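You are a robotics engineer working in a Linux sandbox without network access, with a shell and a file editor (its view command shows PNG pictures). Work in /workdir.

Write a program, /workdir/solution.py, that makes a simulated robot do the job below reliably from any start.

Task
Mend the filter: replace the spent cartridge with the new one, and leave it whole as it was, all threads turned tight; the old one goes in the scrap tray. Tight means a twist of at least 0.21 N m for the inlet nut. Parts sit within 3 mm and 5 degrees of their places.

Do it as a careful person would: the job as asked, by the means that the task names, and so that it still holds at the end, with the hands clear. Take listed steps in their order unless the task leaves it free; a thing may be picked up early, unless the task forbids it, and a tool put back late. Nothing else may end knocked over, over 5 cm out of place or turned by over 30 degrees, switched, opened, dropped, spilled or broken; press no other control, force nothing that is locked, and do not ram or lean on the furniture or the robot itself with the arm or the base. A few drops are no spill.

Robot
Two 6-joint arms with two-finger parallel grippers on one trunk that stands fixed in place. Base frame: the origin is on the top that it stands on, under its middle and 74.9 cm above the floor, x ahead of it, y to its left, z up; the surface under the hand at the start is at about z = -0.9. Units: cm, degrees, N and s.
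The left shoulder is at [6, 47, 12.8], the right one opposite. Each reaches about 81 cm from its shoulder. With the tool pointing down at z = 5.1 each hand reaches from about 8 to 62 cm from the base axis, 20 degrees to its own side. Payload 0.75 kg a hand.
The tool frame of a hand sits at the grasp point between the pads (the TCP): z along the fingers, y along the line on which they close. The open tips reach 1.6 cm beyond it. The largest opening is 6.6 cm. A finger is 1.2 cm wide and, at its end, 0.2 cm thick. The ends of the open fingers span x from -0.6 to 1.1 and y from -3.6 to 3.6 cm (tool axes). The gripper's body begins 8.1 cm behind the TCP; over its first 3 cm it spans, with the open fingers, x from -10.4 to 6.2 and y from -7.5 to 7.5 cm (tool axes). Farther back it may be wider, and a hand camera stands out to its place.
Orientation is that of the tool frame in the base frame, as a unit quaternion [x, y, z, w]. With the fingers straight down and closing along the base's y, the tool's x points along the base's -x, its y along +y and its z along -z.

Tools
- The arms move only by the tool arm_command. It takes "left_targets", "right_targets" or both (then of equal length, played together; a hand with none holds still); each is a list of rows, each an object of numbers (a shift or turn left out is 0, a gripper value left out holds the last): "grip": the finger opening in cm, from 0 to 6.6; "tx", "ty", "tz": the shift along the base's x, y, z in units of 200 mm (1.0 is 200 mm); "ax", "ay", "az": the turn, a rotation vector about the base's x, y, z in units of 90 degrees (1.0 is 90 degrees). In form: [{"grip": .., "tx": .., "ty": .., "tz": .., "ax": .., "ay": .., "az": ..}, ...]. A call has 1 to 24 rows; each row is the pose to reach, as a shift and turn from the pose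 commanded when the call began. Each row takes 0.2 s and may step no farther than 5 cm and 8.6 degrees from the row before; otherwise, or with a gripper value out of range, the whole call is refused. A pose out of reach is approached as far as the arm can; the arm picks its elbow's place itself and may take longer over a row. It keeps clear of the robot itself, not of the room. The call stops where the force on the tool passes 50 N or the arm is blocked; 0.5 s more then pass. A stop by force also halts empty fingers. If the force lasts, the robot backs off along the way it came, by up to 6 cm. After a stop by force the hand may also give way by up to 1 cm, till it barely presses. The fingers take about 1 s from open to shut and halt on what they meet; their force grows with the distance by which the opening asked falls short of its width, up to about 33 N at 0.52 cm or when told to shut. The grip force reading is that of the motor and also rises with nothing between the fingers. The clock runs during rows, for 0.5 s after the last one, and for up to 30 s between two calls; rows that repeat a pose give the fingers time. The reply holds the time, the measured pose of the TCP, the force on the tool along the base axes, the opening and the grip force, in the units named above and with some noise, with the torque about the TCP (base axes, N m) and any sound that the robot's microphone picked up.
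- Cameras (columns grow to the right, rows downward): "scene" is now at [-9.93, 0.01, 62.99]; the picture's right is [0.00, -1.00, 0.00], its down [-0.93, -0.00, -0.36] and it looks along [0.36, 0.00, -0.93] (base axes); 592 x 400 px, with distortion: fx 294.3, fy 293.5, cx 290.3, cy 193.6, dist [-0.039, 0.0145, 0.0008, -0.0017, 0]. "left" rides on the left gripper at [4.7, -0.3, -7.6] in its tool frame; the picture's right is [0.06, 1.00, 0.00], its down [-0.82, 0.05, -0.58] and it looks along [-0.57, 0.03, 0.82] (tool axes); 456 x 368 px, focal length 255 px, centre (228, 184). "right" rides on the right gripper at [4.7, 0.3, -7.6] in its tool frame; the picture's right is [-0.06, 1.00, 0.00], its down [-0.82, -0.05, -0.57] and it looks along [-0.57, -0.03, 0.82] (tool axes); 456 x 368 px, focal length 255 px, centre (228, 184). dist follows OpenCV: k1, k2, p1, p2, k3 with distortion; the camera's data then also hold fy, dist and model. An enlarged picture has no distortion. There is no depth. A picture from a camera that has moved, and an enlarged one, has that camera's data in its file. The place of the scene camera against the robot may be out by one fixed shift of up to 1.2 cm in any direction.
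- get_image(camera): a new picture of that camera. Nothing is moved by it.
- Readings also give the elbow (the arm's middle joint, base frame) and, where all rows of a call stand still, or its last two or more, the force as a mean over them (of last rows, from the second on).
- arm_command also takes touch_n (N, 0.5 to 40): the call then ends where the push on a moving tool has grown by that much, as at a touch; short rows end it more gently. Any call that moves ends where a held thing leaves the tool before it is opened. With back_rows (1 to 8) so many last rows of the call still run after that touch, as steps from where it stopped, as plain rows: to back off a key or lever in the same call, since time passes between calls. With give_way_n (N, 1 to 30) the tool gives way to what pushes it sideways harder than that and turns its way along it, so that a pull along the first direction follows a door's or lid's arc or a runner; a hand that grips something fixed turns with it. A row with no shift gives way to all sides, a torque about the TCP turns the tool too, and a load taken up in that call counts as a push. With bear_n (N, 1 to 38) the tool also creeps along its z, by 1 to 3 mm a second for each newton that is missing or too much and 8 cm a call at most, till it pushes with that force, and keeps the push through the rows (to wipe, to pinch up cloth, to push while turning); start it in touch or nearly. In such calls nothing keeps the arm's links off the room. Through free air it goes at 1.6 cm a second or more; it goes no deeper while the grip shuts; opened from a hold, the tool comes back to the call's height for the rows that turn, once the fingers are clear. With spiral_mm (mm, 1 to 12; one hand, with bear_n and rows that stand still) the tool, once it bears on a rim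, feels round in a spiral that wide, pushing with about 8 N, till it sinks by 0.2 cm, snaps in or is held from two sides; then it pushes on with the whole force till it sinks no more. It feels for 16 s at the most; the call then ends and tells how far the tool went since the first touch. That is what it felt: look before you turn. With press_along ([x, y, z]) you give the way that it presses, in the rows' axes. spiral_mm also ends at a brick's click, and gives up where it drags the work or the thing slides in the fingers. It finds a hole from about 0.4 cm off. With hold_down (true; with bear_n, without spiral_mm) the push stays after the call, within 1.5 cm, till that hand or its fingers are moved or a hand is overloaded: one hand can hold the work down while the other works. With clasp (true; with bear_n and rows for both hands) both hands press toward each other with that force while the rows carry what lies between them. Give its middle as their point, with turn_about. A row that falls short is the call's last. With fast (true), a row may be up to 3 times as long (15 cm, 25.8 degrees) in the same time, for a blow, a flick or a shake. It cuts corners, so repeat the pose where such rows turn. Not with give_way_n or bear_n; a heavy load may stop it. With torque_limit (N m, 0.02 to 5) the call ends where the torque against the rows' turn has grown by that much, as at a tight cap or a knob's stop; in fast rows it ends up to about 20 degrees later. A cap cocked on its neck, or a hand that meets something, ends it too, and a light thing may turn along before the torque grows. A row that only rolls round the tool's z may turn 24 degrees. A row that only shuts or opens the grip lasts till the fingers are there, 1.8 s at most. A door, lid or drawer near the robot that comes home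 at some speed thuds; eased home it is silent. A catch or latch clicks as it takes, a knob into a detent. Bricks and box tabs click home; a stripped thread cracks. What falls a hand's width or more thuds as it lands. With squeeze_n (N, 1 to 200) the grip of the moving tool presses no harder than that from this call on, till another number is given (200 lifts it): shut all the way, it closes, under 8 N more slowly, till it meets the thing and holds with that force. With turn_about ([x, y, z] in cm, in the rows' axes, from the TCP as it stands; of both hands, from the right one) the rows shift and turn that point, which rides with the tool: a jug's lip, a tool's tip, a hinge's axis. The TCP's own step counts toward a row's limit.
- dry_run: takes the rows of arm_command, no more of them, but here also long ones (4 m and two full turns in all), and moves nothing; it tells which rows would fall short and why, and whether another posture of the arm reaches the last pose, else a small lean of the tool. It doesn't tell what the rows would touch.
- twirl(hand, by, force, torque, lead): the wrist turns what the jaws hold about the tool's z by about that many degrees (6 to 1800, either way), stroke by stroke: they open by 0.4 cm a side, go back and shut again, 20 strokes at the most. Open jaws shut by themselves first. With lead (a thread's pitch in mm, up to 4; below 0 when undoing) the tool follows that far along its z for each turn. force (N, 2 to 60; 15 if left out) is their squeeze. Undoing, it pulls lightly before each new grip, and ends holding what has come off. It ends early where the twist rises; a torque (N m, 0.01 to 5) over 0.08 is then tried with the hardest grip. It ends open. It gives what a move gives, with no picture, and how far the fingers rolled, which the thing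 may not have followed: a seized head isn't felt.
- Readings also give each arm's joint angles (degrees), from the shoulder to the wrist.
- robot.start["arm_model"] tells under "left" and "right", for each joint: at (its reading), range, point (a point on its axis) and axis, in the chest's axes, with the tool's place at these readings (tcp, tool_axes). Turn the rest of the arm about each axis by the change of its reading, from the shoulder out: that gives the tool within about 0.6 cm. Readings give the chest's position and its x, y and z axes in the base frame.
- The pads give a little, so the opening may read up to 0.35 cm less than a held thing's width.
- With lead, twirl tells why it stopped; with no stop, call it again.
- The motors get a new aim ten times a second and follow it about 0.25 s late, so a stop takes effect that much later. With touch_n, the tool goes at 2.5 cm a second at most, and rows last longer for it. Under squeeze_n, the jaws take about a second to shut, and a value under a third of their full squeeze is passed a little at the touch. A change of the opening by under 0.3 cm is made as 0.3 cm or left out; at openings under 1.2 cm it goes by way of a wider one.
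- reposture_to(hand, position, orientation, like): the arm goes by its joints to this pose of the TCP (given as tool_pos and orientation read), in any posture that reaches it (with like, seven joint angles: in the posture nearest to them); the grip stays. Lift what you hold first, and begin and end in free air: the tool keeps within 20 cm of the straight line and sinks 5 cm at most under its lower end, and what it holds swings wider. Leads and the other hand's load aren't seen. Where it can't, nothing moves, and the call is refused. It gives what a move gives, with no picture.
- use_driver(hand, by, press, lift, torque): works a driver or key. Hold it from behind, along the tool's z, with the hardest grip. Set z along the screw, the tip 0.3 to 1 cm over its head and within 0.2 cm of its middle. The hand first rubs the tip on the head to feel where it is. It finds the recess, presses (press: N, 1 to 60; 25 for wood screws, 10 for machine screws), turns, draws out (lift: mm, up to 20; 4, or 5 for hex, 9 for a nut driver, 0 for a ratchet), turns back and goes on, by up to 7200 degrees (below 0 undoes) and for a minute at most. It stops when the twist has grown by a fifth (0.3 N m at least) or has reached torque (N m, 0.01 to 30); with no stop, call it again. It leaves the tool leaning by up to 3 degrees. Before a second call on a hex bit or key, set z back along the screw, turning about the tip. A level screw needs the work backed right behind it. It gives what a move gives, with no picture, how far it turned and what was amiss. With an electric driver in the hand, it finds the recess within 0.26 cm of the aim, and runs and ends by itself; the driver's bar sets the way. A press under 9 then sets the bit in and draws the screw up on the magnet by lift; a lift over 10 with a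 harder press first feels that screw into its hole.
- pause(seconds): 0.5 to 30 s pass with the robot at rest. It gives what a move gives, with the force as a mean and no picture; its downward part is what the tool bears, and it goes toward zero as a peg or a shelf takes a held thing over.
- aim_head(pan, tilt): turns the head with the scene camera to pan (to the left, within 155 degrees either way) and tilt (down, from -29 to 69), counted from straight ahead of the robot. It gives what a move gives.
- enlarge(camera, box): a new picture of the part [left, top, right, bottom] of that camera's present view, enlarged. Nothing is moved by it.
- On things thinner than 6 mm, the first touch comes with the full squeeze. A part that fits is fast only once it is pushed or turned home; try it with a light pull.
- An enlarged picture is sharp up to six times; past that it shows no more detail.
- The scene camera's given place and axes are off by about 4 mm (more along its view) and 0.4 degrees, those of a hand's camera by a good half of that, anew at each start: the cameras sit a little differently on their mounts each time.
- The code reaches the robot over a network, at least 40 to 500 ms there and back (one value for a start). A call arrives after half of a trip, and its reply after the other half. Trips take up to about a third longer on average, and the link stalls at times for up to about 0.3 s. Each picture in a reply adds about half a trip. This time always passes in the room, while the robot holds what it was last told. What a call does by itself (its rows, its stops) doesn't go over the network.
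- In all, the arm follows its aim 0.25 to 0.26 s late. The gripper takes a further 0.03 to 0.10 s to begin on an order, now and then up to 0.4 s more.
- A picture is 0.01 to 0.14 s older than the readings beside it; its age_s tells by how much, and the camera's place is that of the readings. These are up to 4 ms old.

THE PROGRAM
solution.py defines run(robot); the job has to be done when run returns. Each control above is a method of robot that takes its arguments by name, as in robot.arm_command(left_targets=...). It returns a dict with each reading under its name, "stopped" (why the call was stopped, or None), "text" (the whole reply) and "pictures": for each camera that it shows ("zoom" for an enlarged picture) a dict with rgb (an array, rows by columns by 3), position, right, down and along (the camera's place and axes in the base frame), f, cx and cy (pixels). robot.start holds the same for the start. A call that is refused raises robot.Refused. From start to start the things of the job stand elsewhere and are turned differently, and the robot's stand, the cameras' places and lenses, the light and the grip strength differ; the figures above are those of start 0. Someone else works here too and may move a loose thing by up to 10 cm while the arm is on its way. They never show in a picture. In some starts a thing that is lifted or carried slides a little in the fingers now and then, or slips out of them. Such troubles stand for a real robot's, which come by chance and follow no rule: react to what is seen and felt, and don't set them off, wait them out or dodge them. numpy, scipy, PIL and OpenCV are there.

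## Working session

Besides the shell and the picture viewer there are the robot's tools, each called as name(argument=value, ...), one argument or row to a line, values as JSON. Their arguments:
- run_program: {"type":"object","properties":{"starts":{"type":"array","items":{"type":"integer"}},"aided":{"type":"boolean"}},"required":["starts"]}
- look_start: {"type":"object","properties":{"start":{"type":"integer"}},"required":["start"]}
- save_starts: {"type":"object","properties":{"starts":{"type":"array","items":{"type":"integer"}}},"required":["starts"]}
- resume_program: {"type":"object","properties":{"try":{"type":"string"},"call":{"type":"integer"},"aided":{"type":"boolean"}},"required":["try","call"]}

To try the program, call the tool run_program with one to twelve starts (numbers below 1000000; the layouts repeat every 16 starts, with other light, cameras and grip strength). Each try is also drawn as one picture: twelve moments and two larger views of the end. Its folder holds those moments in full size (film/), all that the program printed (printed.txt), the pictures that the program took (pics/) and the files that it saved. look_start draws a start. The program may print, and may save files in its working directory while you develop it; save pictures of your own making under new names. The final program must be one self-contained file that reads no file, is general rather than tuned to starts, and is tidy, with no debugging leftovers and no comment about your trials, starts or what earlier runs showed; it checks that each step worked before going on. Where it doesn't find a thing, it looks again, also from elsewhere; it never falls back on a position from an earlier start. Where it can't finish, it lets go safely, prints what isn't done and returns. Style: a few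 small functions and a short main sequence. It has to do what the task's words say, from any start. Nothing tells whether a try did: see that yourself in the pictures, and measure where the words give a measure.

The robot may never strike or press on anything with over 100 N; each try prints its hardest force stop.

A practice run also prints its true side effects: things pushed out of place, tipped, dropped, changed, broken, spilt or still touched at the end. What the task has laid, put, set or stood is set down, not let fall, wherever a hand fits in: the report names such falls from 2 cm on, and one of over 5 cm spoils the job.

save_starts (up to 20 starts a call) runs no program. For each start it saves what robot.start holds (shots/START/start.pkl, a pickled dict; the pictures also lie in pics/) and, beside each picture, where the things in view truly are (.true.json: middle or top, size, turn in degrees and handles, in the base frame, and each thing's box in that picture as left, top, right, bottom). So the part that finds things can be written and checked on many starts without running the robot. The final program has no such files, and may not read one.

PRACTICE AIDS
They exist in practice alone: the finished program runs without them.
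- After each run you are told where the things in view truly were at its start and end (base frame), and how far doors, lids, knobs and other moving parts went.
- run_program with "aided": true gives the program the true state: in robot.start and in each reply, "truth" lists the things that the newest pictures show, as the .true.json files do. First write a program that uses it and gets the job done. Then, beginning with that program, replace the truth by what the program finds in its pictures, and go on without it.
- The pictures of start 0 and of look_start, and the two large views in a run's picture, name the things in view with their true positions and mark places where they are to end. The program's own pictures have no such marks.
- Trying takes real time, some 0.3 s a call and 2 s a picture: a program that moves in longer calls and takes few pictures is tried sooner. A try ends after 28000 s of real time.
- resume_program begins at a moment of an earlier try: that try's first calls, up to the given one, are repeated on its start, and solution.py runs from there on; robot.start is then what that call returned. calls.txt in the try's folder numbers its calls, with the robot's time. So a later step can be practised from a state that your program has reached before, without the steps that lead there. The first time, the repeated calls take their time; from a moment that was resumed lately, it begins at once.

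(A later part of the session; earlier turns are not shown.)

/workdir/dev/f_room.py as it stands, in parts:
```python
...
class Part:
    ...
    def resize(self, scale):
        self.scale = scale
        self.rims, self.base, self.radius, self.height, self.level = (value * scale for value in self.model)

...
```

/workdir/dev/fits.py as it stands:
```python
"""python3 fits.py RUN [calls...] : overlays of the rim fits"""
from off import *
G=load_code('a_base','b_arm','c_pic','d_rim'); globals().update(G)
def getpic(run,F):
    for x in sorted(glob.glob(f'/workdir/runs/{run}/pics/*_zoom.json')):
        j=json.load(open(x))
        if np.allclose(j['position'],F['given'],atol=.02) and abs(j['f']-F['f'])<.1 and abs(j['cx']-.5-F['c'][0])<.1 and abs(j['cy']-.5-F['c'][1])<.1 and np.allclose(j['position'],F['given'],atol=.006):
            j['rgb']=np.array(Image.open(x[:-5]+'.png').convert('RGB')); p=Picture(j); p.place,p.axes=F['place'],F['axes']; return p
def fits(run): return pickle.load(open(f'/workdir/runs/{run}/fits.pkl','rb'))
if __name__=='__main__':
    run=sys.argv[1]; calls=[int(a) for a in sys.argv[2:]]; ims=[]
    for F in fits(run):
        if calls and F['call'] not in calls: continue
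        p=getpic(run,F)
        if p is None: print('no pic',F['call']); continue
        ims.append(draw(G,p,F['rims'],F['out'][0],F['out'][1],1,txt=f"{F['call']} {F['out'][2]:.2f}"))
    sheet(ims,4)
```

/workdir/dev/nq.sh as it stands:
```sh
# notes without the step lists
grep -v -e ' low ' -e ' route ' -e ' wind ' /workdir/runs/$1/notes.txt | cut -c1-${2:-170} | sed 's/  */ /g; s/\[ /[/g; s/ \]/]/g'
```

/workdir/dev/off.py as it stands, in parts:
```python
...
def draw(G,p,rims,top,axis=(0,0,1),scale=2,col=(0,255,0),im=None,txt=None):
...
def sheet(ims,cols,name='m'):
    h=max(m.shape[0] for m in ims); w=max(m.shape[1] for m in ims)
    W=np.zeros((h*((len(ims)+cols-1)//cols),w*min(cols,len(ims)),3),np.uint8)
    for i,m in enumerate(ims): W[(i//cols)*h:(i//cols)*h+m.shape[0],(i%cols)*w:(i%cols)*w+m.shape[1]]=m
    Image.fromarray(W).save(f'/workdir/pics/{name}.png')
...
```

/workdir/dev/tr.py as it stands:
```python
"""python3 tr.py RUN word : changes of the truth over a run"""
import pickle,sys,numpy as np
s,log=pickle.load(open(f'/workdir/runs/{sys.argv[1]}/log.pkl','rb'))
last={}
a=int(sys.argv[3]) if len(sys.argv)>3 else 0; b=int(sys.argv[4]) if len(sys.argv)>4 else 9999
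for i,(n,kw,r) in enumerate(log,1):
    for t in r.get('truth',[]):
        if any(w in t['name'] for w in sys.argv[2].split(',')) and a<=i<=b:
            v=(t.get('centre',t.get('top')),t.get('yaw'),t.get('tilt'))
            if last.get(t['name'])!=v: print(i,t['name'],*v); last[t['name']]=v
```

run_program(
  starts=[109],
  aided=true,
)

```text
start 109: the program ran to its end; ended at 1253 s after 626 calls; force stops 0; side effects: none; picture: runs/038_start109/film.png
truly, at the start (base frame, cm): new cartridge middle [21.3, -5.0, 1.2], turned -69.0 degrees; filter housing middle [13.2, 5.4, 7.8], turned -102.0 degrees; inlet nut middle [13.2, 5.4, 13.5], turned -5.0 degrees; scrap top [2.9, -28.1, -0.1], turned -102.0 degrees; leaflet middle [45.1, -2.5, 12.3], turned -102.0 degrees; scrap tray middle [2.9, -28.1, 1.2], turned -102.0 degrees
truly, at the end (base frame, cm): outlet screen middle [13.2, 5.4, 3.8], turned -103.0 degrees; new cartridge middle [19.8, 20.9, 1.2], turned -169.0 degrees; mineral bead cup middle [13.2, 5.4, 8.7], turned -103.0 degrees; sediment pad middle [13.2, 5.4, 10.2], turned -103.0 degrees; inlet screen middle [13.2, 5.4, 11.2], turned -103.0 degrees; filter housing middle [28.5, 11.6, 3.9], turned -130.0 degrees; inlet nut middle [-0.4, 15.4, 0.7], turned -107.0 degrees; spent cartridge middle [13.2, 5.4, 6.0], turned -103.0 degrees; scrap top [2.9, -28.1, -0.1], turned -102.0 degrees; leaflet middle [45.1, -2.5, 12.3], turned -102.0 degrees; scrap tray middle [2.9, -28.1, 1.2], turned -102.0 degrees
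```

```bash
cd /workdir/dev; sh nq.sh 038_start109 200 | sed -n '/LAY/,$p' | grep -e LAY -e fallen -e 'plan turn' -e stood -e MISSED -e TROUBLE -e LOCATED -e SOUND| sed 's/fallen [a-z ]*\[[^]]*\]/f/' | awk '/\] f /{printf "%s ",$NF;next}{print}'; for w in new nut housing; do python3 tr.py 038_start109 $w | tail -1; done; cat > fal.py <<'E'
from fits import *
run=sys.argv[1]; a,b=int(sys.argv[2]),int(sys.argv[3])
ims=[cv2.resize(draw(G,getpic(run,F),F['rims'],F['out'][0],F['out'][1],1,txt=f"{F['call']} {F['out'][2]:.2f}"),None,fx=.6,fy=.6,interpolation=cv2.INTER_AREA) for F in fits(run) if F['args'][2]==15 and a<=F['call']<=b]
sheet(ims[:28],7)
E
python3 fal.py 038_start109 200 700
```

```text
[47] LAY new cartridge [21.68 -4.69 1.85 120. -40. 0.] [6. 20. 2.06 40. 50. 0.] [[10.39]] 11.44
0.70 0.97 0.38 1.04 0.56 1.06 0.70 [91] plan turn new cartridge [inf inf 66.97 59.2] left [6.27 19.89 2.46 39.61 0. 0.] [20. 20. 2.49 0. -0. 0.]
[103] stood [0.15 -0.01 0.18 -0.52 0.2 -0.25]
[107] MISSED the new cartridge is not where it was
0.97 0.31 0.38 1.18 1.08 0.38 1.09 [133] plan turn new cartridge [inf inf 62.94 inf] left [20.46 19.62 2.6 -1.06 0. 0.] [20. 20. 2.49 -30. 0. 0.]
[147] stood [0.07 -0.12 -0.05 -0.31 0.44 -0.1]
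[151] MISSED the new cartridge is not where it was
0.38 1.23 1.26 0.31 0.45 0.41 0.34 [178] plan turn new cartridge [20.05 inf 63.13 inf] left [19.96 20.82 2.19 -29.74 50. 0.] [20. 20. 1.85 0. -40. 0.]
[191] stood [0.04 -0.05 0. 0.54 -0.04 -0.29]
[292] LAY inlet nut [5.4 19.47 1.31 -60. -40. 0.] [0. 16. 1.46 30. 50. 0.] [[7.85]] 11.29
0.72 0.49 0.58 0.56 0.55 0.63 0.83 [340] plan turn inlet nut [inf inf inf 59.22] left [0.21 15.55 2.08 28.06 0. 0.] [28. 14. 1.89 -30. -0. 0.]
[352] stood [0.18 0.04 0.36 -0.22 0.28 -0.]
[356] MISSED the inlet nut is not where it was
0.75 0.55 1.16 0.57 0.81 1.16 1.02 [384] plan turn inlet nut [24.58 inf 63.15 inf] left [28.05 14.68 1.61 -28.91 50. 0.] [28. 14. 1.18 -30. -40. 0.]
[397] stood [-0.09 -0.01 0.24 0.47 0.03 -0.4]
[406] LAY inlet nut [28.19 15.65 1.23 -60. 50. 0.] [6. 20. 1.61 -70. -40. 0.] [[11.85]] 8.11
0.60 0.91 0.97 1.17 0.90 1.22 0.92 [452] plan turn inlet nut [22.62 21.1 65.42 60.08] left [5.84 20.31 1.69 -70.54 -40. 0.] [0. 16. 1.03 -30. 50. 0.]
[465] stood [-0.1 -0.08 0.06 0.58 0.42 0.2]
[500] LAY housing [7.41 21.2 6.46 -45. -40. 0.] [28. 12. 2.49 -30. 50. 0.] [[7.52]] 11.29
0.97 0.45 0.44 0.63 0.71 1.01 1.05 [541] plan turn housing [22.15 inf 63.23 inf] left [27.51 11.91 2.42 -28.67 50. 0.] [6. 24. 6.38 0. -40. 0.]
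[555] stood [0.08 0.02 -0.01 0.28 -0.16 -0.26]
[565] LAY housing [5.21 25.06 6.16 60. 50. 0.] [8. 22. 2.64 60. -40. 0.] [[12.17]] 7.85
0.49 0.90 0.44 1.15 1.01 0.71 1.01 [607] plan turn housing [48.08 26.56 65.92 59.99] left [8.26 21.96 2.6 61.61 -40. 0.] [28. 12. 6.23 -30. 50. 0.]
[622] stood [0.1 -0.01 0.06 1.4 0.29 1.05]
189 new cartridge [19.8, 20.9, 1.2] -169.0 0
465 inlet nut [-0.4, 15.4, 0.7] -107.0 0
623 filter housing [28.5, 11.6, 3.9] -130.0 0
```

View /workdir/pics/m.png

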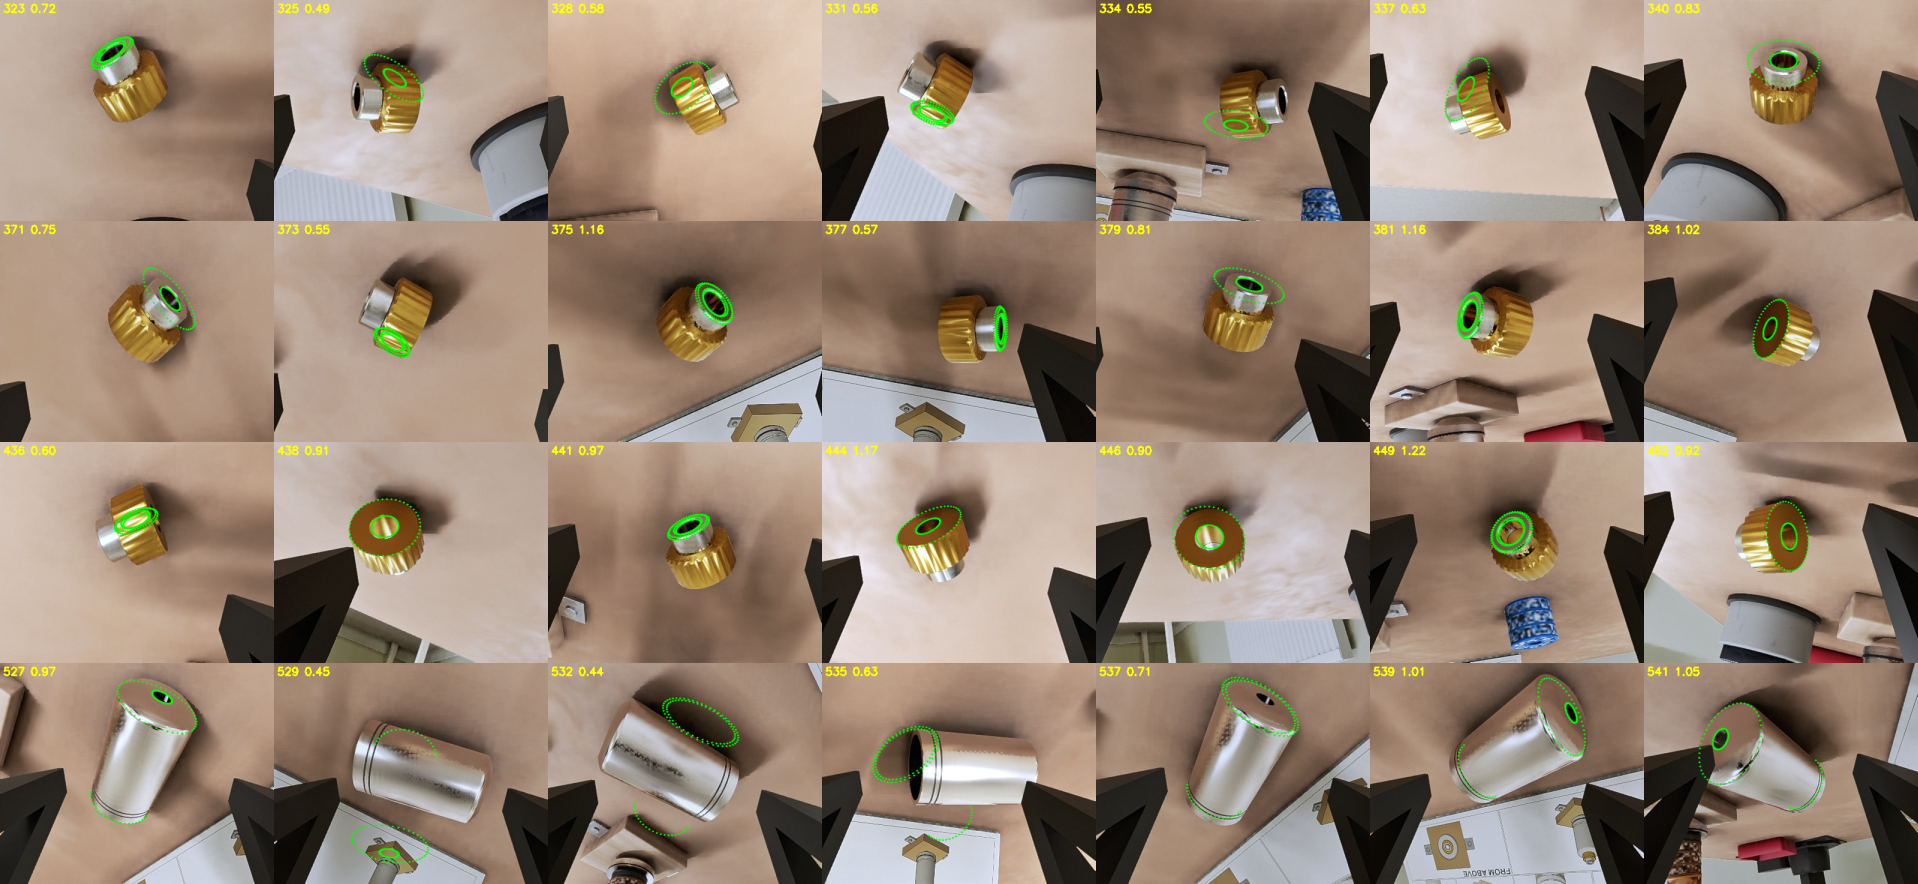

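```bash
cd /workdir/dev; ls; wc -l a_base.py b_arm.py c_pic.py d_rim.py e_scene.py f_room.py g_job.py devlog.py x_lay.py; cat build.sh final.sh; cat a_base.py b_arm.py
```

```text
a_base.py
b_arm.py
build.sh
c_pic.py
cal.pkl
calls.py
d_rim.py
devlog.py
e1.py
e2.py
e3.py
e4.py
e5.py
e6.py
e_scene.py
ed.py
f_room.py
fal.py
final.sh
fit1.py
fits.py
g_job.py
kin.py
lay.pkl
lay.py
lib0.py
mast.py
mont.py
nq.sh
nv.sh
obs.pkl
off.py
old_b_arm.txt
old_g_job.txt
paper.py
proj.py
rel.py
sfm.py
sfm_007_start0.pkl
sfm_007_start11.pkl
sfm_007_start16.pkl
sfm_007_start2.pkl
slips.py
t1.py
t10.py
t11.py
t12.py
t13.py
t14.py
t15.py
t16.py
t17.py
t18.py
t19.py
t2.py
t20.py
t3.py
t4.py
t5.py
t6.py
t7.py
t8.py
t9.py
tr.py
x_lay.py
   43 a_base.py
  236 b_arm.py
   86 c_pic.py
   61 d_rim.py
   72 e_scene.py
  147 f_room.py
  566 g_job.py
   50 devlog.py
   41 x_lay.py
 1302 total
cd /workdir/dev && cat a_base.py b_arm.py c_pic.py d_rim.py e_scene.py f_room.py g_job.py devlog.py "$@" > ../solution.py && python3 -m py_compile ../solution.py && rm -rf ../__pycache__
# the finished program: the parts without the notes
cd /workdir/dev && cat a_base.py b_arm.py c_pic.py d_rim.py e_scene.py f_room.py g_job.py | grep -v '^ *note(' | python3 -c "import sys;print(sys.stdin.read().rstrip())" > ../solution.py && python3 -m py_compile ../solution.py && rm -rf ../__pycache__ && grep -c note ../solution.py; wc -l ../solution.py
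"""Replaces the spent cartridge of the filter and puts the filter together again."""
import cv2
import numpy as np
from scipy import ndimage
from scipy.optimize import least_squares
from scipy.spatial.transform import Rotation

UP = np.array([0.0, 0.0, 1.0])
OPEN = 6.6        # widest opening of the fingers
TIP = 1.6         # how far the fingertips reach beyond the TCP
RISE = np.eye(6)[2]           # 1 cm up, as a change of a pose
JOINTS = [0, 1, 3, 4, 5, 6]   # the joints that an arm really has


class Trouble(Exception):
    """A step that cannot be finished."""


class Missed(Trouble):
    """A step that went amiss and is worth another try."""


def turn(vector):
    """Rotation matrix of a rotation vector in degrees."""
    return cv2.Rodrigues(np.radians(np.asarray(vector, float)))[0]


def turn_of(matrix):
    """Rotation vector in degrees of a rotation matrix."""
    return Rotation.from_matrix(matrix).as_rotvec(degrees=True)


def norm(vector):
    return np.linalg.norm(vector, axis=-1)


def across(axis):
    """Two unit vectors square to an axis and to each other."""
    first = np.cross(axis, [0, 1, 1])
    first /= norm(first)[..., None]
    return first, np.cross(axis, first)


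# ---------------------------------------------------------------- the arms

class Arm:
    """One arm, with its joint offsets and its joint friction made up for.

    A pose is [x, y, z, roll, tilt, lean]: the true place of the TCP, the hand's turn about the
    vertical from the line shoulder-TCP, and its tilts from straight down, forward and sideways.
    """

    def __init__(self, robot, name):
        self.robot, self.name = robot, name
        model = robot.start["arm_model"][name]
        chest = np.array(robot.start["chest position"])
        self.zero = np.array(model["at"])[JOINTS]
        self.points = np.array(model["point"])[JOINTS] + chest
        self.axes = np.array(model["axis"])[JOINTS]
        self.axes /= norm(self.axes)[:, None]
        self.tool = (np.array(model["tcp"]) + chest,
                     Rotation.from_matrix(np.array(model["tool_axes"]).T).as_matrix())
        self.shoulder = self.points[1]
        self.home = np.array([27, 42 * np.sign(self.shoulder[1]), 33, 0, 0, 0])   # out of the scene camera's way
        self.errors = np.zeros(12)    # joint offsets, then shift and turn of the camera on its mount
        self.play = np.array([0.18, 0.78, 0.45, 0.2, 0.22, 0.22])   # lag of each joint by friction
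        self.bias = np.array([0, -0.9, -0.2, 0, 0, 0])   # lag of each joint by weight
        self.way = np.zeros(6)        # the way that each joint last moved
        self.caution = 0              # room that it is given on top, once it has been stopped
        self.calibrated = False
        self.load, self.held = None, None     # the part in the fingers; its top and axis in the tool's frame
        self.read(robot.start)
        self.sync()
        camera, (place, R) = Picture(robot.start["pictures"][name], self), self.reading
        self.camera = camera, (camera.place - place) @ R, R.T @ camera.axes

    def forward(self, joints):
        """Place and axes of the tool, and the Jacobian, at these joint angles."""
        R, shift, axes, points = np.eye(3), np.zeros(3), [], []
        for axis, point, angle in zip(self.axes, self.points, joints - self.zero):
            axes.append(R @ axis)
            points.append(R @ point + shift)
            R = R @ turn(axis * angle)
            shift = points[-1] - R @ point
        place, axes = R @ self.tool[0] + shift, np.array(axes)
        return place, R @ self.tool[1], np.vstack([np.radians(np.cross(axes, place - points)).T, axes.T])

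    def inverse(self, place, R, joints):
        for _ in range(30):
            now, R_now, jacobian = self.forward(joints)
            miss = np.r_[place - now, turn_of(R @ R_now.T)]
            if np.abs(miss).max() < 1e-3:
                return joints
            step = np.linalg.lstsq(jacobian, miss, rcond=1e-4)[0]
            joints = joints + step / max(1, np.abs(step).max() / 20)
        raise Trouble(f"the {self.name} hand cannot reach {np.round(place, 1)}")

    def correct(self, joints, place, R, offsets):
        """Where a frame on the hand truly is, from where it is read."""
        read, R_read, _ = self.forward(joints)
        true, R_true, _ = self.forward(joints + offsets)
        change = R_true @ R_read.T
        return true + change @ (place - read), change @ R

    def heading(self, place):
        return np.degrees(np.arctan2(place[..., 1] - self.shoulder[1], place[..., 0] - self.shoulder[0]))

    def axes_at(self, pose):
        angles = np.stack([self.heading(pose) + pose[..., 3], 180 - pose[..., 4], pose[..., 5]], -1)
        return Rotation.from_euler("ZYX", angles, degrees=True).as_matrix()

    def read(self, reply):
        self.reply = reply
        self.joints = np.array(reply[self.name + "_joint angles"])[JOINTS]
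        self.width = reply[self.name + "_grip_width"]
        self.push, self.twist = reply[self.name + "_force"][2], reply[self.name + "_torque"][2]
        self.reading = (np.array(reply[self.name + "_tool_pos"]),
                        Rotation.from_quat(reply[self.name + "_orientation"]).as_matrix())

    def frame(self):
        """True place and axes of the tool."""
        return self.correct(self.joints, *self.reading, self.errors[:6])

    def height(self):
        return self.frame()[0][2]

    def where(self):
        """True pose of the tool."""
        place, R = self.frame()
        a, b, c = Rotation.from_matrix(R @ turn([0, 180, 0])).as_euler("ZYX", degrees=True)
        return np.r_[place, (a - self.heading(place) + 180) % 360 - 180, -b, -c]

    def adopt(self, errors):
        self.errors = errors
        self.pose = self.where()

    def sync(self):
        """Takes the present reading as the commanded pose."""
        self.aim, self.wanted, self.pose = self.reading, self.joints, self.where()

    def send(self, joint_rows, widest=8.4, **options):
        """Commands rows of joint angles, dividing steps that are too long; False if a torque limit ends them."""
        frames = [self.aim]
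        for joints in joint_rows:
            (before, R_before), (place, R, _) = frames[-1], self.forward(joints)
            shift, spin = place - before, turn_of(R @ R_before.T)
            shares = np.linspace(0, 1, int(max(norm(shift) / 4.8, norm(spin) / widest)) + 2)[1:]
            frames += [(before + share * shift, turn(share * spin) @ R_before) for share in shares]
        for first in range(1, len(frames), 24):
            steps = [np.r_[(place - self.aim[0]) / 20, turn_of(R @ self.aim[1].T) / 90] for place, R in frames[first:first + 24]]
            rows = [dict(zip(("tx", "ty", "tz", "ax", "ay", "az"), step.tolist())) for step in steps]
            self.read(self.robot.arm_command(**{self.name + "_targets": rows}, **options))
            self.aim = frames[first + len(rows) - 1]
            stop = self.reply["stopped"] or "out of reach" in self.reply["text"] and "out of reach"
            if stop:
                self.sync()
                if "torque" in stop:
                    return False
                self.caution += 0 if "held thing" in stop else 0.6
                raise Missed(f"the {self.name} hand did not get there ({stop})")
        return True

    def joints_for(self, pose):
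        offsets = self.errors[:6]
        return self.inverse(pose[:3], self.axes_at(pose), self.wanted + offsets) - offsets

    def learn(self):
        """Updates the lags from how far the arm came to rest from where it should, in free air."""
        lag = np.clip(self.wanted - self.inverse(*self.reading, self.joints), -1.5, 1.5)
        self.bias = np.clip(self.bias + 0.5 * lag, -3, 3)
        self.play = np.clip(self.play + 0.15 * lag * self.way, 0.1, 1.6)

    def move(self, *poses, step=2.0, free=True):
        """Goes along straight lines through the poses, leading each joint by its friction."""
        rows = []
        for pose in between([self.pose, *poses], step):
            joints = self.joints_for(pose)
            self.way = np.clip(self.way + (joints - self.wanted) / 0.12, -1, 1)
            self.wanted, self.pose = joints, pose
            rows.append(joints + self.bias + self.way * self.play)
        self.send(rows)
        if free:
            self.learn()

    def settle(self, within=0.06, tries=8):
        """Comes at the pose anew, as from above, until the tool rests this close to it."""
        lower = self.joints_for(self.pose - RISE) - self.wanted
        for _ in range(tries):
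            miss = self.frame()[0] - self.pose[:3]
            if norm(miss[:2]) < within and abs(miss[2]) < 2.5 * within:
                return
            self.way = np.where(lower < 0, -1.0, 1.0)
            end = self.wanted + self.bias + self.way * self.play
            back = [2 * self.play + 0.6] * 2 + [0.7, 0.35, 0]
            self.send([end - self.way * amount for amount in back])
            self.learn()

    def ease(self):
        """Stops pushing or pulling on what holds the hand back."""
        self.pose = np.r_[self.pose[:2], self.height(), self.pose[3:]]
        self.wanted = self.joints_for(self.pose)
        self.send([self.wanted + self.bias + self.way * self.play])

    def lower(self, height, step=0.3):
        """Goes down toward this height in short steps; tells whether it came to rest on something."""
        felt = [(self.push, self.height() - self.pose[2])]
        while self.pose[2] > height:
            self.move(self.pose - step * RISE, free=False)
            felt.append((self.push, self.height() - self.pose[2]))
            push, lag = felt[-1] - np.maximum(np.min(felt[-4:], 0), [-np.inf, -0.2])
            note("low", *felt[-1])
            if lag > 0.4 or (lag > 0.08 and push > 6):
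                self.ease()
                return True
        return False

    def pull(self):
        """Pulls up lightly; tells whether what the fingers hold came along."""
        height = self.height()
        for _ in range(4):
            self.move(self.pose + 0.2 * RISE, free=False)
            note("low", self.push, self.height() - height)
            if self.push < -13 and self.height() < height + 0.08:
                break
        return self.height() > height + 0.35

    def roll(self, to, pace=15, **options):
        """Turns the last joint alone; tells whether it got there."""
        step = np.zeros(6)
        step[5] = (self.pose[3] - to) * np.sign(self.axes[5] @ self.tool[1][:, 2])
        base = self.inverse(*self.aim, self.wanted)
        count = int(abs(step[5]) / pace) + 1
        self.wanted, self.pose = self.wanted + step, np.r_[self.pose[:3], to, self.pose[4:]]
        return self.send([base + step * (i + 1) / count for i in range(count)], 24, **options)

    def grip(self, width):
        self.read(self.robot.arm_command(**{self.name + "_targets": [{"grip": float(min(width, OPEN))}]}))

    def held_top(self):
        place, R = self.frame()
        return place + R @ self.held[0]

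    def pose_for(self, top, roll):
        """The pose in which the held part stands upright with its top here."""
        offset, axis = self.held
        pose = np.r_[top, roll, np.degrees([np.arcsin(-axis[0]), np.arctan2(-axis[1], -axis[2])])]
        return np.r_[top - self.axes_at(pose) @ offset, pose[3:]]

    def snap(self, points, radius):
        """A picture of the hand camera, enlarged on balls round the points."""
        (camera, offset, axes), (place, R) = self.camera, self.frame()
        camera.place, camera.axes = place + R @ offset, R @ axes
        return camera.enlarge(self.robot, points, radius)

    def start_out(self):
        """Takes the hand from wherever it is to its home, in the usual posture."""
        inward = (self.shoulder - self.pose[:3])[:2]
        first = np.r_[self.pose[:2] + 5 * inward / norm(inward), max(self.pose[2], min(self.pose[2] + 4, 33)), self.pose[3:]]
        self.move(first, self.home, step=3)
        pose, R = self.home, self.axes_at(self.home)
        self.read(self.robot.reposture_to(
            hand=self.name, position=pose[:3].tolist(), orientation=Rotation.from_matrix(R).as_quat().tolist(),
            like=self.reply[self.name + "_joint angles"]))
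        self.sync()
        self.aim, self.way = (pose[:3], R), np.zeros(6)


def between(poses, step):
    """Poses along straight lines, at most a step or 5 degrees apart, slowing down at the end."""
    out = []
    for a, b in zip(poses, poses[1:]):
        a, b = np.asarray(a, float), np.asarray(b, float)
        angle = norm(b[3:] - a[3:]) + 3 * norm(b[:2] - a[:2]) * 0.6
        count = int(max(norm(b[:3] - a[:3]) / step, angle / 6)) + 1
        out += [a + (b - a) * i / count for i in range(1, count + 1)]
    before = out[-2] if len(out) > 1 else np.asarray(poses[0], float)
    return out[:-1] + [before + (out[-1] - before) * part for part in (0.6, 0.87, 1)]
```

```bash
cd /workdir/dev; cat c_pic.py d_rim.py
```

```text
# ---------------------------------------------------------------- pictures

EVEN = np.array([0.75487767, 0.56984029, 0.41421356, 0.30277564, 0.14005494, 0.61803399])   # strides that fill a box evenly


class Picture:
    """A picture with its camera's true place; that of a hand camera follows the arm's calibration."""

    def __init__(self, data, arm=None, shift=0):
        self.rgb = data["rgb"].astype(np.float32)
        self.size = np.array(self.rgb.shape[1::-1])
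        self.focal = np.array([data["f"], data.get("fy", data["f"])])
        self.centre = np.array([data["cx"], data["cy"]]) - 0.5
        self.dist = np.array(data.get("dist", np.zeros(5)), float)
        axes = np.column_stack([data["right"], data["down"], data["along"]])
        self.place, self.axes = self.given = np.array(data["position"]) + shift, Rotation.from_matrix(axes).as_matrix()
        self.arm, self.shift = arm, shift
        if arm:
            self.joints = arm.joints
            self.calibrate(arm.errors)

    def calibrate(self, errors):
        place, R = self.arm.correct(self.joints, *self.given, errors[:6])
        self.place, self.axes = place + R @ errors[6:9], R @ turn(errors[9:12])

    def pixels(self, points):
        local = (points - self.place) @ self.axes
        flat = np.clip(local[..., :2] / np.maximum(local[..., 2:], 1e-3), -2, 2)
        if self.dist.any():
            x, y = flat[..., 0], flat[..., 1]
            k1, k2, p1, p2, k3 = self.dist
            r2 = x * x + y * y
            radial = 1 + r2 * (k1 + r2 * (k2 + r2 * k3))
            flat = np.stack([x * radial + 2 * p1 * x * y + p2 * (r2 + 2 * x * x),
                             y * radial + 2 * p2 * x * y + p1 * (r2 + 2 * y * y)], -1)
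        return flat * self.focal + self.centre

    def points(self, pixels, height):
        """Where these pixels' rays meet the level plane at this height."""
        flat = (np.reshape(pixels, (-1, 1, 2)) - self.centre) / self.focal
        flat = cv2.undistortPoints(flat, np.eye(3), self.dist)[:, 0]
        rays = np.column_stack([flat, np.ones(len(flat))]) @ self.axes.T
        return self.place + rays * (height - self.place[2]) / np.minimum(rays[:, 2:], -1e-3)

    def level(self, point, height):
        """Where the line of sight to the point meets the level plane at this height."""
        return self.place + (point - self.place) * (height - self.place[2]) / (point[2] - self.place[2])

    def sample(self, image, points):
        """The values of an image of this size where the points show; 0 outside."""
        pixels = self.pixels(points).astype(np.float32)
        values = cv2.remap(image, pixels.reshape(len(pixels), -1, 2), None, cv2.INTER_LINEAR)
        return values.reshape(pixels.shape[:-1] + image.shape[2:])

    def enlarge(self, robot, points, radius):
        """A new picture from the same camera, enlarged on balls round the points."""
        pixels, radii = self.pixels(points), self.focal * radius / norm(points - self.place)[:, None]
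        low, high = (pixels - radii).min(0), (pixels + radii).max(0)
        half = self.size / 2 * min(1, ((high - low) / self.size).max())
        middle = np.clip((low + high) / 2, half, self.size - half)
        box = np.r_[middle - half, middle + half].round(1).tolist()
        reply = robot.enlarge(camera=self.arm.name if self.arm else "scene", box=box)
        return Picture(reply["pictures"]["zoom"], self.arm, self.shift)


def search(score, first, steps, rounds=13):
    """Best of a score over the box from -1 to 1 in each dimension, by breeding random trials."""
    random = np.random.default_rng(0)
    trials = (np.arange(first)[:, None] * EVEN[:len(steps)] + 0.5) % 1 * 2 - 1
    for number in range(rounds):
        scores = np.concatenate([score(some, number) for some in np.array_split(trials, len(trials) // 2000 + 1)])
        shrink = 0.8 ** number
        best = np.argsort(-scores)[:int(60 * shrink) + 4]
        winner, trials = trials[best[0]], np.resize(trials[best], (300, len(steps)))
        trials[len(best):] += random.normal(size=trials[len(best):].shape) * np.minimum(steps, 0.5) * shrink
        trials = np.clip(trials, -1, 1)
    return winner, scores[best[0]]


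def peaks(image, count):
    """Pixels of the highest local maxima."""
    rows, columns = np.nonzero((image == ndimage.maximum_filter(image, 21)) & (image > 0))
    order = np.argsort(-image[rows, columns])[:count]
    return np.column_stack([columns, rows])[order]


def edge_field(picture):
    """Edge strength, evened out over the picture, times the cosine and sine of twice its direction."""
    smooth = cv2.GaussianBlur(np.sqrt(picture.rgb + 4), (0, 0), 0.8)
    slope = (cv2.Scharr(smooth, -1, 1, 0) + 1j * cv2.Scharr(smooth, -1, 0, 1)) / 32
    power = (np.abs(slope) ** 2).sum(-1)
    field = (slope ** 2).sum(-1) / np.sqrt((power + 0.01) * (cv2.GaussianBlur(power, (0, 0), 4) + 0.02))
    return np.dstack([field.real, field.imag]).astype(np.float32)


def rim_scores(picture, field, rims, tops, axes, count):
    """How well the edges follow these circles, for each top centre and axis; low circles count where they show."""
    angles = np.linspace(0, 2 * np.pi, count, endpoint=False)[:, None]
    u, v = across(axes)
    outward = u[:, None] * np.cos(angles) + v[:, None] * np.sin(angles)
    points = (tops[:, None, None] + rims[:, 0, None, None] * outward[:, None]
              + rims[:, 1, None, None] * axes[:, None, None])
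    pixels = picture.pixels(points).astype(np.float32)
    along = (np.roll(pixels, 1, 2) - np.roll(pixels, -1, 2)) @ [1, 1j]
    seen = cv2.remap(field, pixels.reshape(len(tops), -1, 2), None, cv2.INTER_LINEAR).reshape(pixels.shape) @ [1, -1j]
    fit = -np.real(seen * along ** 2) / (np.abs(along) ** 2 + 1e-9)
    facing = ((picture.place - points.mean(0)) * outward[0]).sum(-1) > 0
    return fit[:, facing | (rims[:, 1:] > -1)].mean(-1)


def fit_rims(picture, rims, top, reach, depth, tilt=0, axis=UP, ignore=()):
    """Top centre, axis and score of a round part, sought within a reach sideways, a depth and a tilt."""
    distance = norm(top - picture.place)
    view = (top - picture.place) / distance
    shifts = np.vstack([np.array(across(view if tilt else UP)) * reach, view * depth])
    tilts = np.array(across(axis)) * np.radians(tilt)
    field, per_cm = edge_field(picture), picture.focal[0] / distance
    for point in ignore:
        cv2.circle(field, picture.pixels(point).astype(int).tolist(), int(2.4 * per_cm), (0, 0), -1)
    fields = [cv2.GaussianBlur(field, (0, 0), blur * per_cm) for blur in (0.05, 0.02)] + [field]

    def frames(trials):
        axes = axis + trials[:, 3:] @ tilts
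        return top + trials[:, :3] @ shifts, axes / norm(axes)[:, None]

    def score(trials, number):
        tops, axes = frames(trials)
        open_face = np.minimum(-2.5 * axes @ view, 1)     # circles seen edge-on would match any straight edge
        return open_face * rim_scores(picture, fields[min(number // 3, 2)], rims, tops, axes, 32 if number < 6 else 72)

    steps = np.array([0.05, 0.05, 0.025 * distance, 3, 3]) / np.maximum([reach, reach, depth, tilt, tilt], 1e-3)
    best, quality = search(score, int(np.clip(900 * reach ** 2, 1500, 40000)), steps)
    tops, axes = frames(best[None])
    return tops[0], axes[0], quality


def fit_fallen(picture, part, foot):
    """Top centre, axis and score of a part near this place on the table, whichever way it lies."""
    ends = [(foot + part.height * UP, UP)]
    ends += [(foot + part.radius * UP + part.height / 2 * turn(yaw * UP)[0], turn(yaw * UP)[0]) for yaw in range(0, 360, 20)]
    fits = [(*fit_rims(picture, rims, end, 2.8, 0.6, 0, axis), rims) for end, axis in ends for rims in (part.rims, part.base)
            if axis[2] or axis @ (picture.place - end) > 0.35 * norm(picture.place - end)]
    end, axis, _, rims = max(fits, key=lambda fit: fit[2])
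    end, axis, quality = fit_rims(picture, rims, end, 0.5, 0.8, 15, axis)
    return (end, axis, quality) if rims is part.rims else (end - part.height * axis, -axis, quality)
```

```bash
cd /workdir/dev; cat e_scene.py f_room.py
```

```text
# ---------------------------------------------------------------- the scene camera

def yellowness(rgb):
    """How much more yellow each pixel is than its surroundings."""
    red, green, blue = cv2.GaussianBlur(rgb, (0, 0), 0.7).transpose(2, 0, 1)
    yellow = cv2.morphologyEx((np.minimum(red, green) - blue) / (red + 30), cv2.MORPH_TOPHAT, np.ones((11, 11)))
    return yellow * np.clip((green - blue) / (green + 10) - 0.3, 0, 0.35)


def blueness(rgb):
    red, green, blue = cv2.GaussianBlur(rgb, (0, 0), 1.5).transpose(2, 0, 1)
    return np.clip((blue - np.maximum(red, 0.8 * green)) / (blue + 30) - 0.2, 0, 0.2)


def find_leaflet(scene, table):
    """Middle of the leaflet's bottom edge, the way into it and half its width."""
    light = np.log(scene.rgb[..., 2] + 20)
    paper = cv2.morphologyEx(light, cv2.MORPH_CLOSE, np.ones((7, 7)))
    ink = np.minimum(cv2.blur(1.0 * ((paper - light > 0.15) & (paper > np.percentile(paper, 65))), (15, 15)), 0.1)
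    middle = scene.points(peaks(cv2.GaussianBlur(ink, (0, 0), 40, borderType=cv2.BORDER_CONSTANT), 1), table + 12)[0]

    def edges(trials):
        yaw = np.arctan2(middle[1], middle[0]) + 0.9 * trials[:, 0]
        into = np.column_stack([np.cos(yaw), np.sin(yaw), 0 * yaw])
        foot = middle - 12 * UP + into * (10 * trials[:, 1:2] - 5) + np.cross(UP, into) * 12 * trials[:, 2:3]
        return foot, into, 21 + 3 * trials[:, 3]

    def score(trials, _):
        foot, into, half = edges(trials)
        line = foot[:, None] + np.cross(UP, into)[:, None] * (half[:, None] * np.linspace(-1, 1, 60))[..., None]
        steps = [scene.sample(paper, line + d * into[:, None]) - scene.sample(paper, line - d * into[:, None])
                 for d in (0.5, 1.5, 3)]
        return half * (np.clip(steps, -0.05, 0.25).mean((0, 2)) - 0.08)

    return [value[0] for value in edges(search(score, 4000, [0.05, 0.1, 0.15, 0.3])[0][None])]


def find_tray(picture, table):
    """Middle of the tray's floor, its axes and half its width; None if it does not show whole."""
    red, green, blue = cv2.GaussianBlur(picture.rgb, (0, 0), 0.7).transpose(2, 0, 1)
    labels, count = ndimage.label((red > 2.1 * green + 8) & (red > 1.8 * blue))
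    if not count:
        return None
    pixels = np.argwhere(labels == 1 + np.argmax(np.bincount(labels.ravel())[1:]))[:, ::-1]
    middle, size, angle = cv2.minAreaRect(picture.points(pixels, table + 3)[:, :2].astype(np.float32))
    return (np.r_[middle, table + 0.4], turn(UP * angle), max(size) / 2) if min(size) > 10.5 else None


def newcomers(before, scene, height):
    """Places at this height where something shows that was not there before, the largest first."""
    old, new = (np.sqrt(cv2.GaussianBlur(picture.rgb, (0, 0), 0.8) + 4) for picture in (before, scene))
    near = np.ones((3, 3))
    change = norm(np.maximum(np.maximum(new - cv2.dilate(old, near), cv2.erode(old, near) - new), 0))
    sharp = norm(cv2.morphologyEx(new, cv2.MORPH_GRADIENT, near))
    blobs = ndimage.binary_closing((change > 1) & (sharp > 2), iterations=4)
    _, _, sizes, pixels = cv2.connectedComponentsWithStats(blobs.astype(np.uint8))
    places = scene.points(pixels, height)
    return [places[i] for i in np.argsort(-sizes[:, 4]) if i and sizes[i, 4] > 30 and norm(places[i]) < 55]


def bare_table(scene, table):
    """Places on the table, 2 cm apart, and how far it is bare round each of them."""
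    line = np.arange(-40, 40, 0.5)
    cells = np.stack(np.meshgrid(line, line, [table], indexing="ij"), -1)[:, :, 0]
    light = np.log(scene.sample(cv2.GaussianBlur(scene.rgb, (0, 0), 2), cells) + 15)
    slope = norm(np.concatenate(np.gradient(light - 0.7 * light.mean(-1, keepdims=True), axis=(0, 1)), -1))
    middle = (np.abs(cells[..., 0] - 10) < 9) & (np.abs(cells[..., 1]) < 30)
    labels, _ = ndimage.label(ndimage.binary_opening(slope < 0.014 + np.percentile(slope[middle], 20), iterations=2))
    space = ndimage.distance_transform_edt(np.isin(labels, labels[middle & (labels > 0)]))[::4, ::4] * 0.5
    return cells[::4, ::4][space > 2.4], space[space > 2.4]


# ---------------------------------------------------------------- the room

HAND = np.array([[0, 6.2, -9.2, 1.9], [0, -6.2, -9.2, 1.9], [0, 3.3, -9.2, 2.2], [0, -3.3, -9.2, 2.2],
                 [0, 0, -10.5, 2.6], [5.1, 0, -8.3, 1.4], [-8.6, 0, -11.8, 3], [-5, 0, -13, 2.2],
                 [0, 0, -13, 3.4], [0, 0, -17, 3.6], [0, 0, -20.5, 3.8]])     # balls: x, y, z, radius
FINGER = np.array([[0, 0.2, 1, 0.7], [0, 0.6, -1.5, 1.3], [1, 1, -5.3, 1.8], [-1, 1, -5.3, 1.8]])
WRIST, BONE = 20.0, 30.3      # lengths from the TCP to the wrist, and of the upper arm and forearm


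class Part:
    """A round part: the circles [radius, height] that show from its top and from its base, its size and place."""

    def __init__(self, name, rims, base, radius, height, level, depth, slack, tilts=(0,), colour=None):
        self.name, self.colour = name, colour
        self.model = np.array(rims), np.array(base), radius, height, level     # level: of its top in the filter
        self.depth, self.tilts = depth, tilts     # how far under its top the TCP goes, and at which tilts
        self.slack = slack                        # how far it may slide in the fingers
        self.top = self.seat = None               # where its top is, and where it belongs
        self.resize(1.03)

    def resize(self, scale):
        self.scale = scale
        self.rims, self.base, self.radius, self.height, self.level = (value * scale for value in self.model)

    def ends(self, top, axis=UP):
        """The middles of its highest and its lowest circle."""
        return np.array([top, top + self.rims[:, 1].min() * axis])


class Room:
    """What stands on the table, and how well a hand keeps clear of it."""

    def __init__(self, parts):
        self.parts = parts
        self.table, self.rod, self.leaflet, self.tray, self.bare = -0.5, None, None, None, None

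    def on_rod(self, top):
        return top is not None and norm(top[:2] - self.rod[:2]) < 1.5 and top[2] > self.table + 6

    def in_tray(self, top):
        return self.tray is not None and np.abs((top - self.tray[0]) @ self.tray[1][:, :2]).max() < self.tray[2] - 1.5

    def around(self, top):
        """The things that a hand has to come close to in order to hold a part here."""
        if self.on_rod(top):
            return ["filter"] + [part for part in self.parts if self.on_rod(part.top)]
        return ["tray"] if self.in_tray(top) else []

    def rise(self, part, top):
        """How far a part has to be lifted from here to be free."""
        return self.rod[2] - top[2] + part.height + 2.5 if self.on_rod(top) else 5

    def distance(self, points, skip=()):
        """How far the points are from everything but the table and the things to skip."""
        posts = [(0, 0, 5.4, 5.5), (0, 0, 4.0, 8.6), (6, 47, 9, 15), (6, -47, 9, 15)]
        posts += [(*part.top[:2], part.radius, part.top[2]) for part in self.parts
                  if part.top is not None and part not in skip]
        if "filter" not in skip:
            posts += [(*self.rod[:2], radius, top) for radius, top in
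                      ((5.8, self.table + 2.4), (2.7, self.table + 5), (0.6, self.rod[2]))]
        x, y, z = np.moveaxis(points, -1, 0)
        gaps = [np.hypot((x - 0.5) * 0.949 + (z - 9) * 0.315, y) - 1.8]      # the mast
        for px, py, radius, top in posts:
            out, over = np.hypot(x - px, y - py) - radius, z - top
            gaps.append(np.where((out > 0) & (over > 0), np.hypot(out, over), np.maximum(out, over)))
        foot, into, half = self.leaflet
        deep, high = (points - foot) @ into, z - self.table
        gaps.append(np.max([0.32 * high - 0.947 * deep, deep - 21, high - 28.5,
                            np.abs((points - foot) @ np.cross(UP, into)) - half], 0) - 0.5)
        if self.tray is not None and "tray" not in skip:
            middle, axes, half = self.tray
            gaps.append(np.maximum(np.abs((points - middle) @ axes[:, :2]).max(-1) - half, high - 3.8))
        return np.min(gaps, 0)

    def clearance(self, arm, poses, skip=(), width=OPEN):
        """How far the arm keeps from the things and from the ends of its reach, at each pose."""
        finger = FINGER + [0, width / 2, 0, 0]
        balls = np.vstack([HAND, finger, finger * [1, -1, 1, 1]])
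        R = arm.axes_at(poses)
        points = poses[:, None, :3] + balls[:, :3] @ R.transpose(0, 2, 1)
        wrist = poses[:, :3] - WRIST * R[:, :, 2]
        span = wrist - arm.shoulder
        length = norm(span)[:, None]
        lift = UP - span * span[:, 2:] / length ** 2
        elbow = span / 2 + lift / norm(lift)[:, None] * np.sqrt(np.maximum(BONE ** 2 - length ** 2 / 4, 0))
        bend = np.degrees(np.arccos(np.clip(((span - elbow) * R[:, :, 2]).sum(-1) / BONE, -1, 1)))
        forearm = np.stack([wrist + (elbow - span) * share for share in (0.2, 0.4, 0.6)], 1)
        gaps = self.distance(np.hstack([points, forearm]), skip) - np.r_[balls[:, 3], 4.7, 3.6, 3.3]
        outward = (elbow * span / norm(span[:, :2])[:, None])[:, :2].sum(-1)
        return np.min([gaps.min(-1), (points[..., 2] - balls[:, 3]).min(-1) - self.table + 3,
                       2 * (59.5 - length[:, 0]), outward + 15, (bend - 12) / 4, (122 - bend) / 2], 0) - arm.caution

    def route(self, arm, goal):
        """Poses that lead the hand, with the part that it holds, clear of everything to the goal."""
        start, load = arm.pose, arm.load
        hang = load.height + arm.held[0][2] if load else TIP

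        def corners(trials):
            poses = np.tile([start, start, goal, goal], (len(trials), 1, 1))
            poses[:, 1:3, :3] += trials.reshape(-1, 2, 3) * [14, 14, 12] + [0, 0, 8]
            return poses

        def gaps(paths):
            shares = np.linspace(0, 1, 8)[:, None]
            poses = (paths[:, :-1, None] * (1 - shares) + paths[:, 1:, None] * shares).reshape(-1, 6)
            gap = np.minimum(self.clearance(arm, poses, (), arm.width), poses[:, 2] - hang - self.table)
            if load:
                body = poses[:, None, :3] + np.linspace(0.7 * load.radius - hang, 0, 3)[:, None] * UP
                gap = np.minimum(gap, self.distance(body).min(-1) - 1.1 * load.radius)
            return gap.reshape(len(paths), -1)

        def score(trials, _):
            paths = corners(trials)
            return -norm(np.diff(paths[..., :3], axis=1)).sum(-1) - 3 * (np.maximum(3 - gaps(paths), 0) ** 2).sum(-1)

        straight = gaps(np.linspace(start, goal, 4)[None])[0]
        ends = min(straight[0], straight[-1])
        if straight.min() > (2.5 if norm(goal[:3] - start[:3]) > 8 else min(2.5, ends - 0.3)):
            return [goal]
        path = corners(search(score, 400, [0.3] * 6, 7)[0][None])
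        note("route", path[0, 1, :3] - start[:3], path[0, 2, :3] - goal[:3], ends, straight.min(), gaps(path).min())
        if gaps(path).min() < min(ends - 0.5, 0.2):
            raise Missed(f"the {arm.name} hand has no free way to {np.round(goal[:3], 1)}")
        return list(path[0, 1:])

    def holds(self, arm, part, tops, tilts=None, rolls=None):
        """For each tilt and each place of the part's top, the best pose to hold and lift it there, and its cost."""
        tilts, rolls = tilts or part.tilts, np.array(rolls or range(-150, 151, 15 if len(tops) == 1 else 30))
        poses = np.zeros((len(tilts), len(tops), len(rolls), 6))
        poses[..., :3], poses[..., 3] = (np.array(tops) - part.depth * UP)[:, None], rolls
        poses[..., 4] = np.reshape(tilts, (-1, 1, 1))
        rise, skip = (self.rise(part, tops[0]), self.around(tops[0])) if len(tops) == 1 else (5, [])
        gap = np.min([self.clearance(arm, poses.reshape(-1, 6) + height * RISE, [part, *skip], 2 * part.radius + 1.5)
                      for height in np.linspace(0, rise, int(rise / 4) + 1)], 0).reshape(poses.shape[:3])
        cost = np.maximum(3.5 - gap, 0) ** 2 + 30 * np.maximum(0.8 - gap, 0) + (rolls / 70) ** 2 + (poses[..., 4] / 15) ** 2
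        cost[(gap < -0.3) | (np.abs(rolls) > 150)] = np.inf
        return np.take_along_axis(poses, cost.argmin(2)[..., None, None], 2)[:, :, 0], cost.min(2)

    def spots(self, part):
        """Where the part's top could be with the part set aside, and how crowded or far each of these places is."""
        places, space = self.bare
        gap, away = self.distance(places + UP, [part]) - part.radius, norm((places - self.rod)[:, :2])
        cost = np.maximum(7 - gap, 0) ** 2 / 4 + np.maximum(8 - space, 0) ** 2 / 6 + away / 10 + np.maximum(16 - away, 0) / 2
        good = (gap > 1.5) & (away < 36)
        return np.c_[places[good, :2], np.full(good.sum(), self.table + part.height)], cost[good]
```

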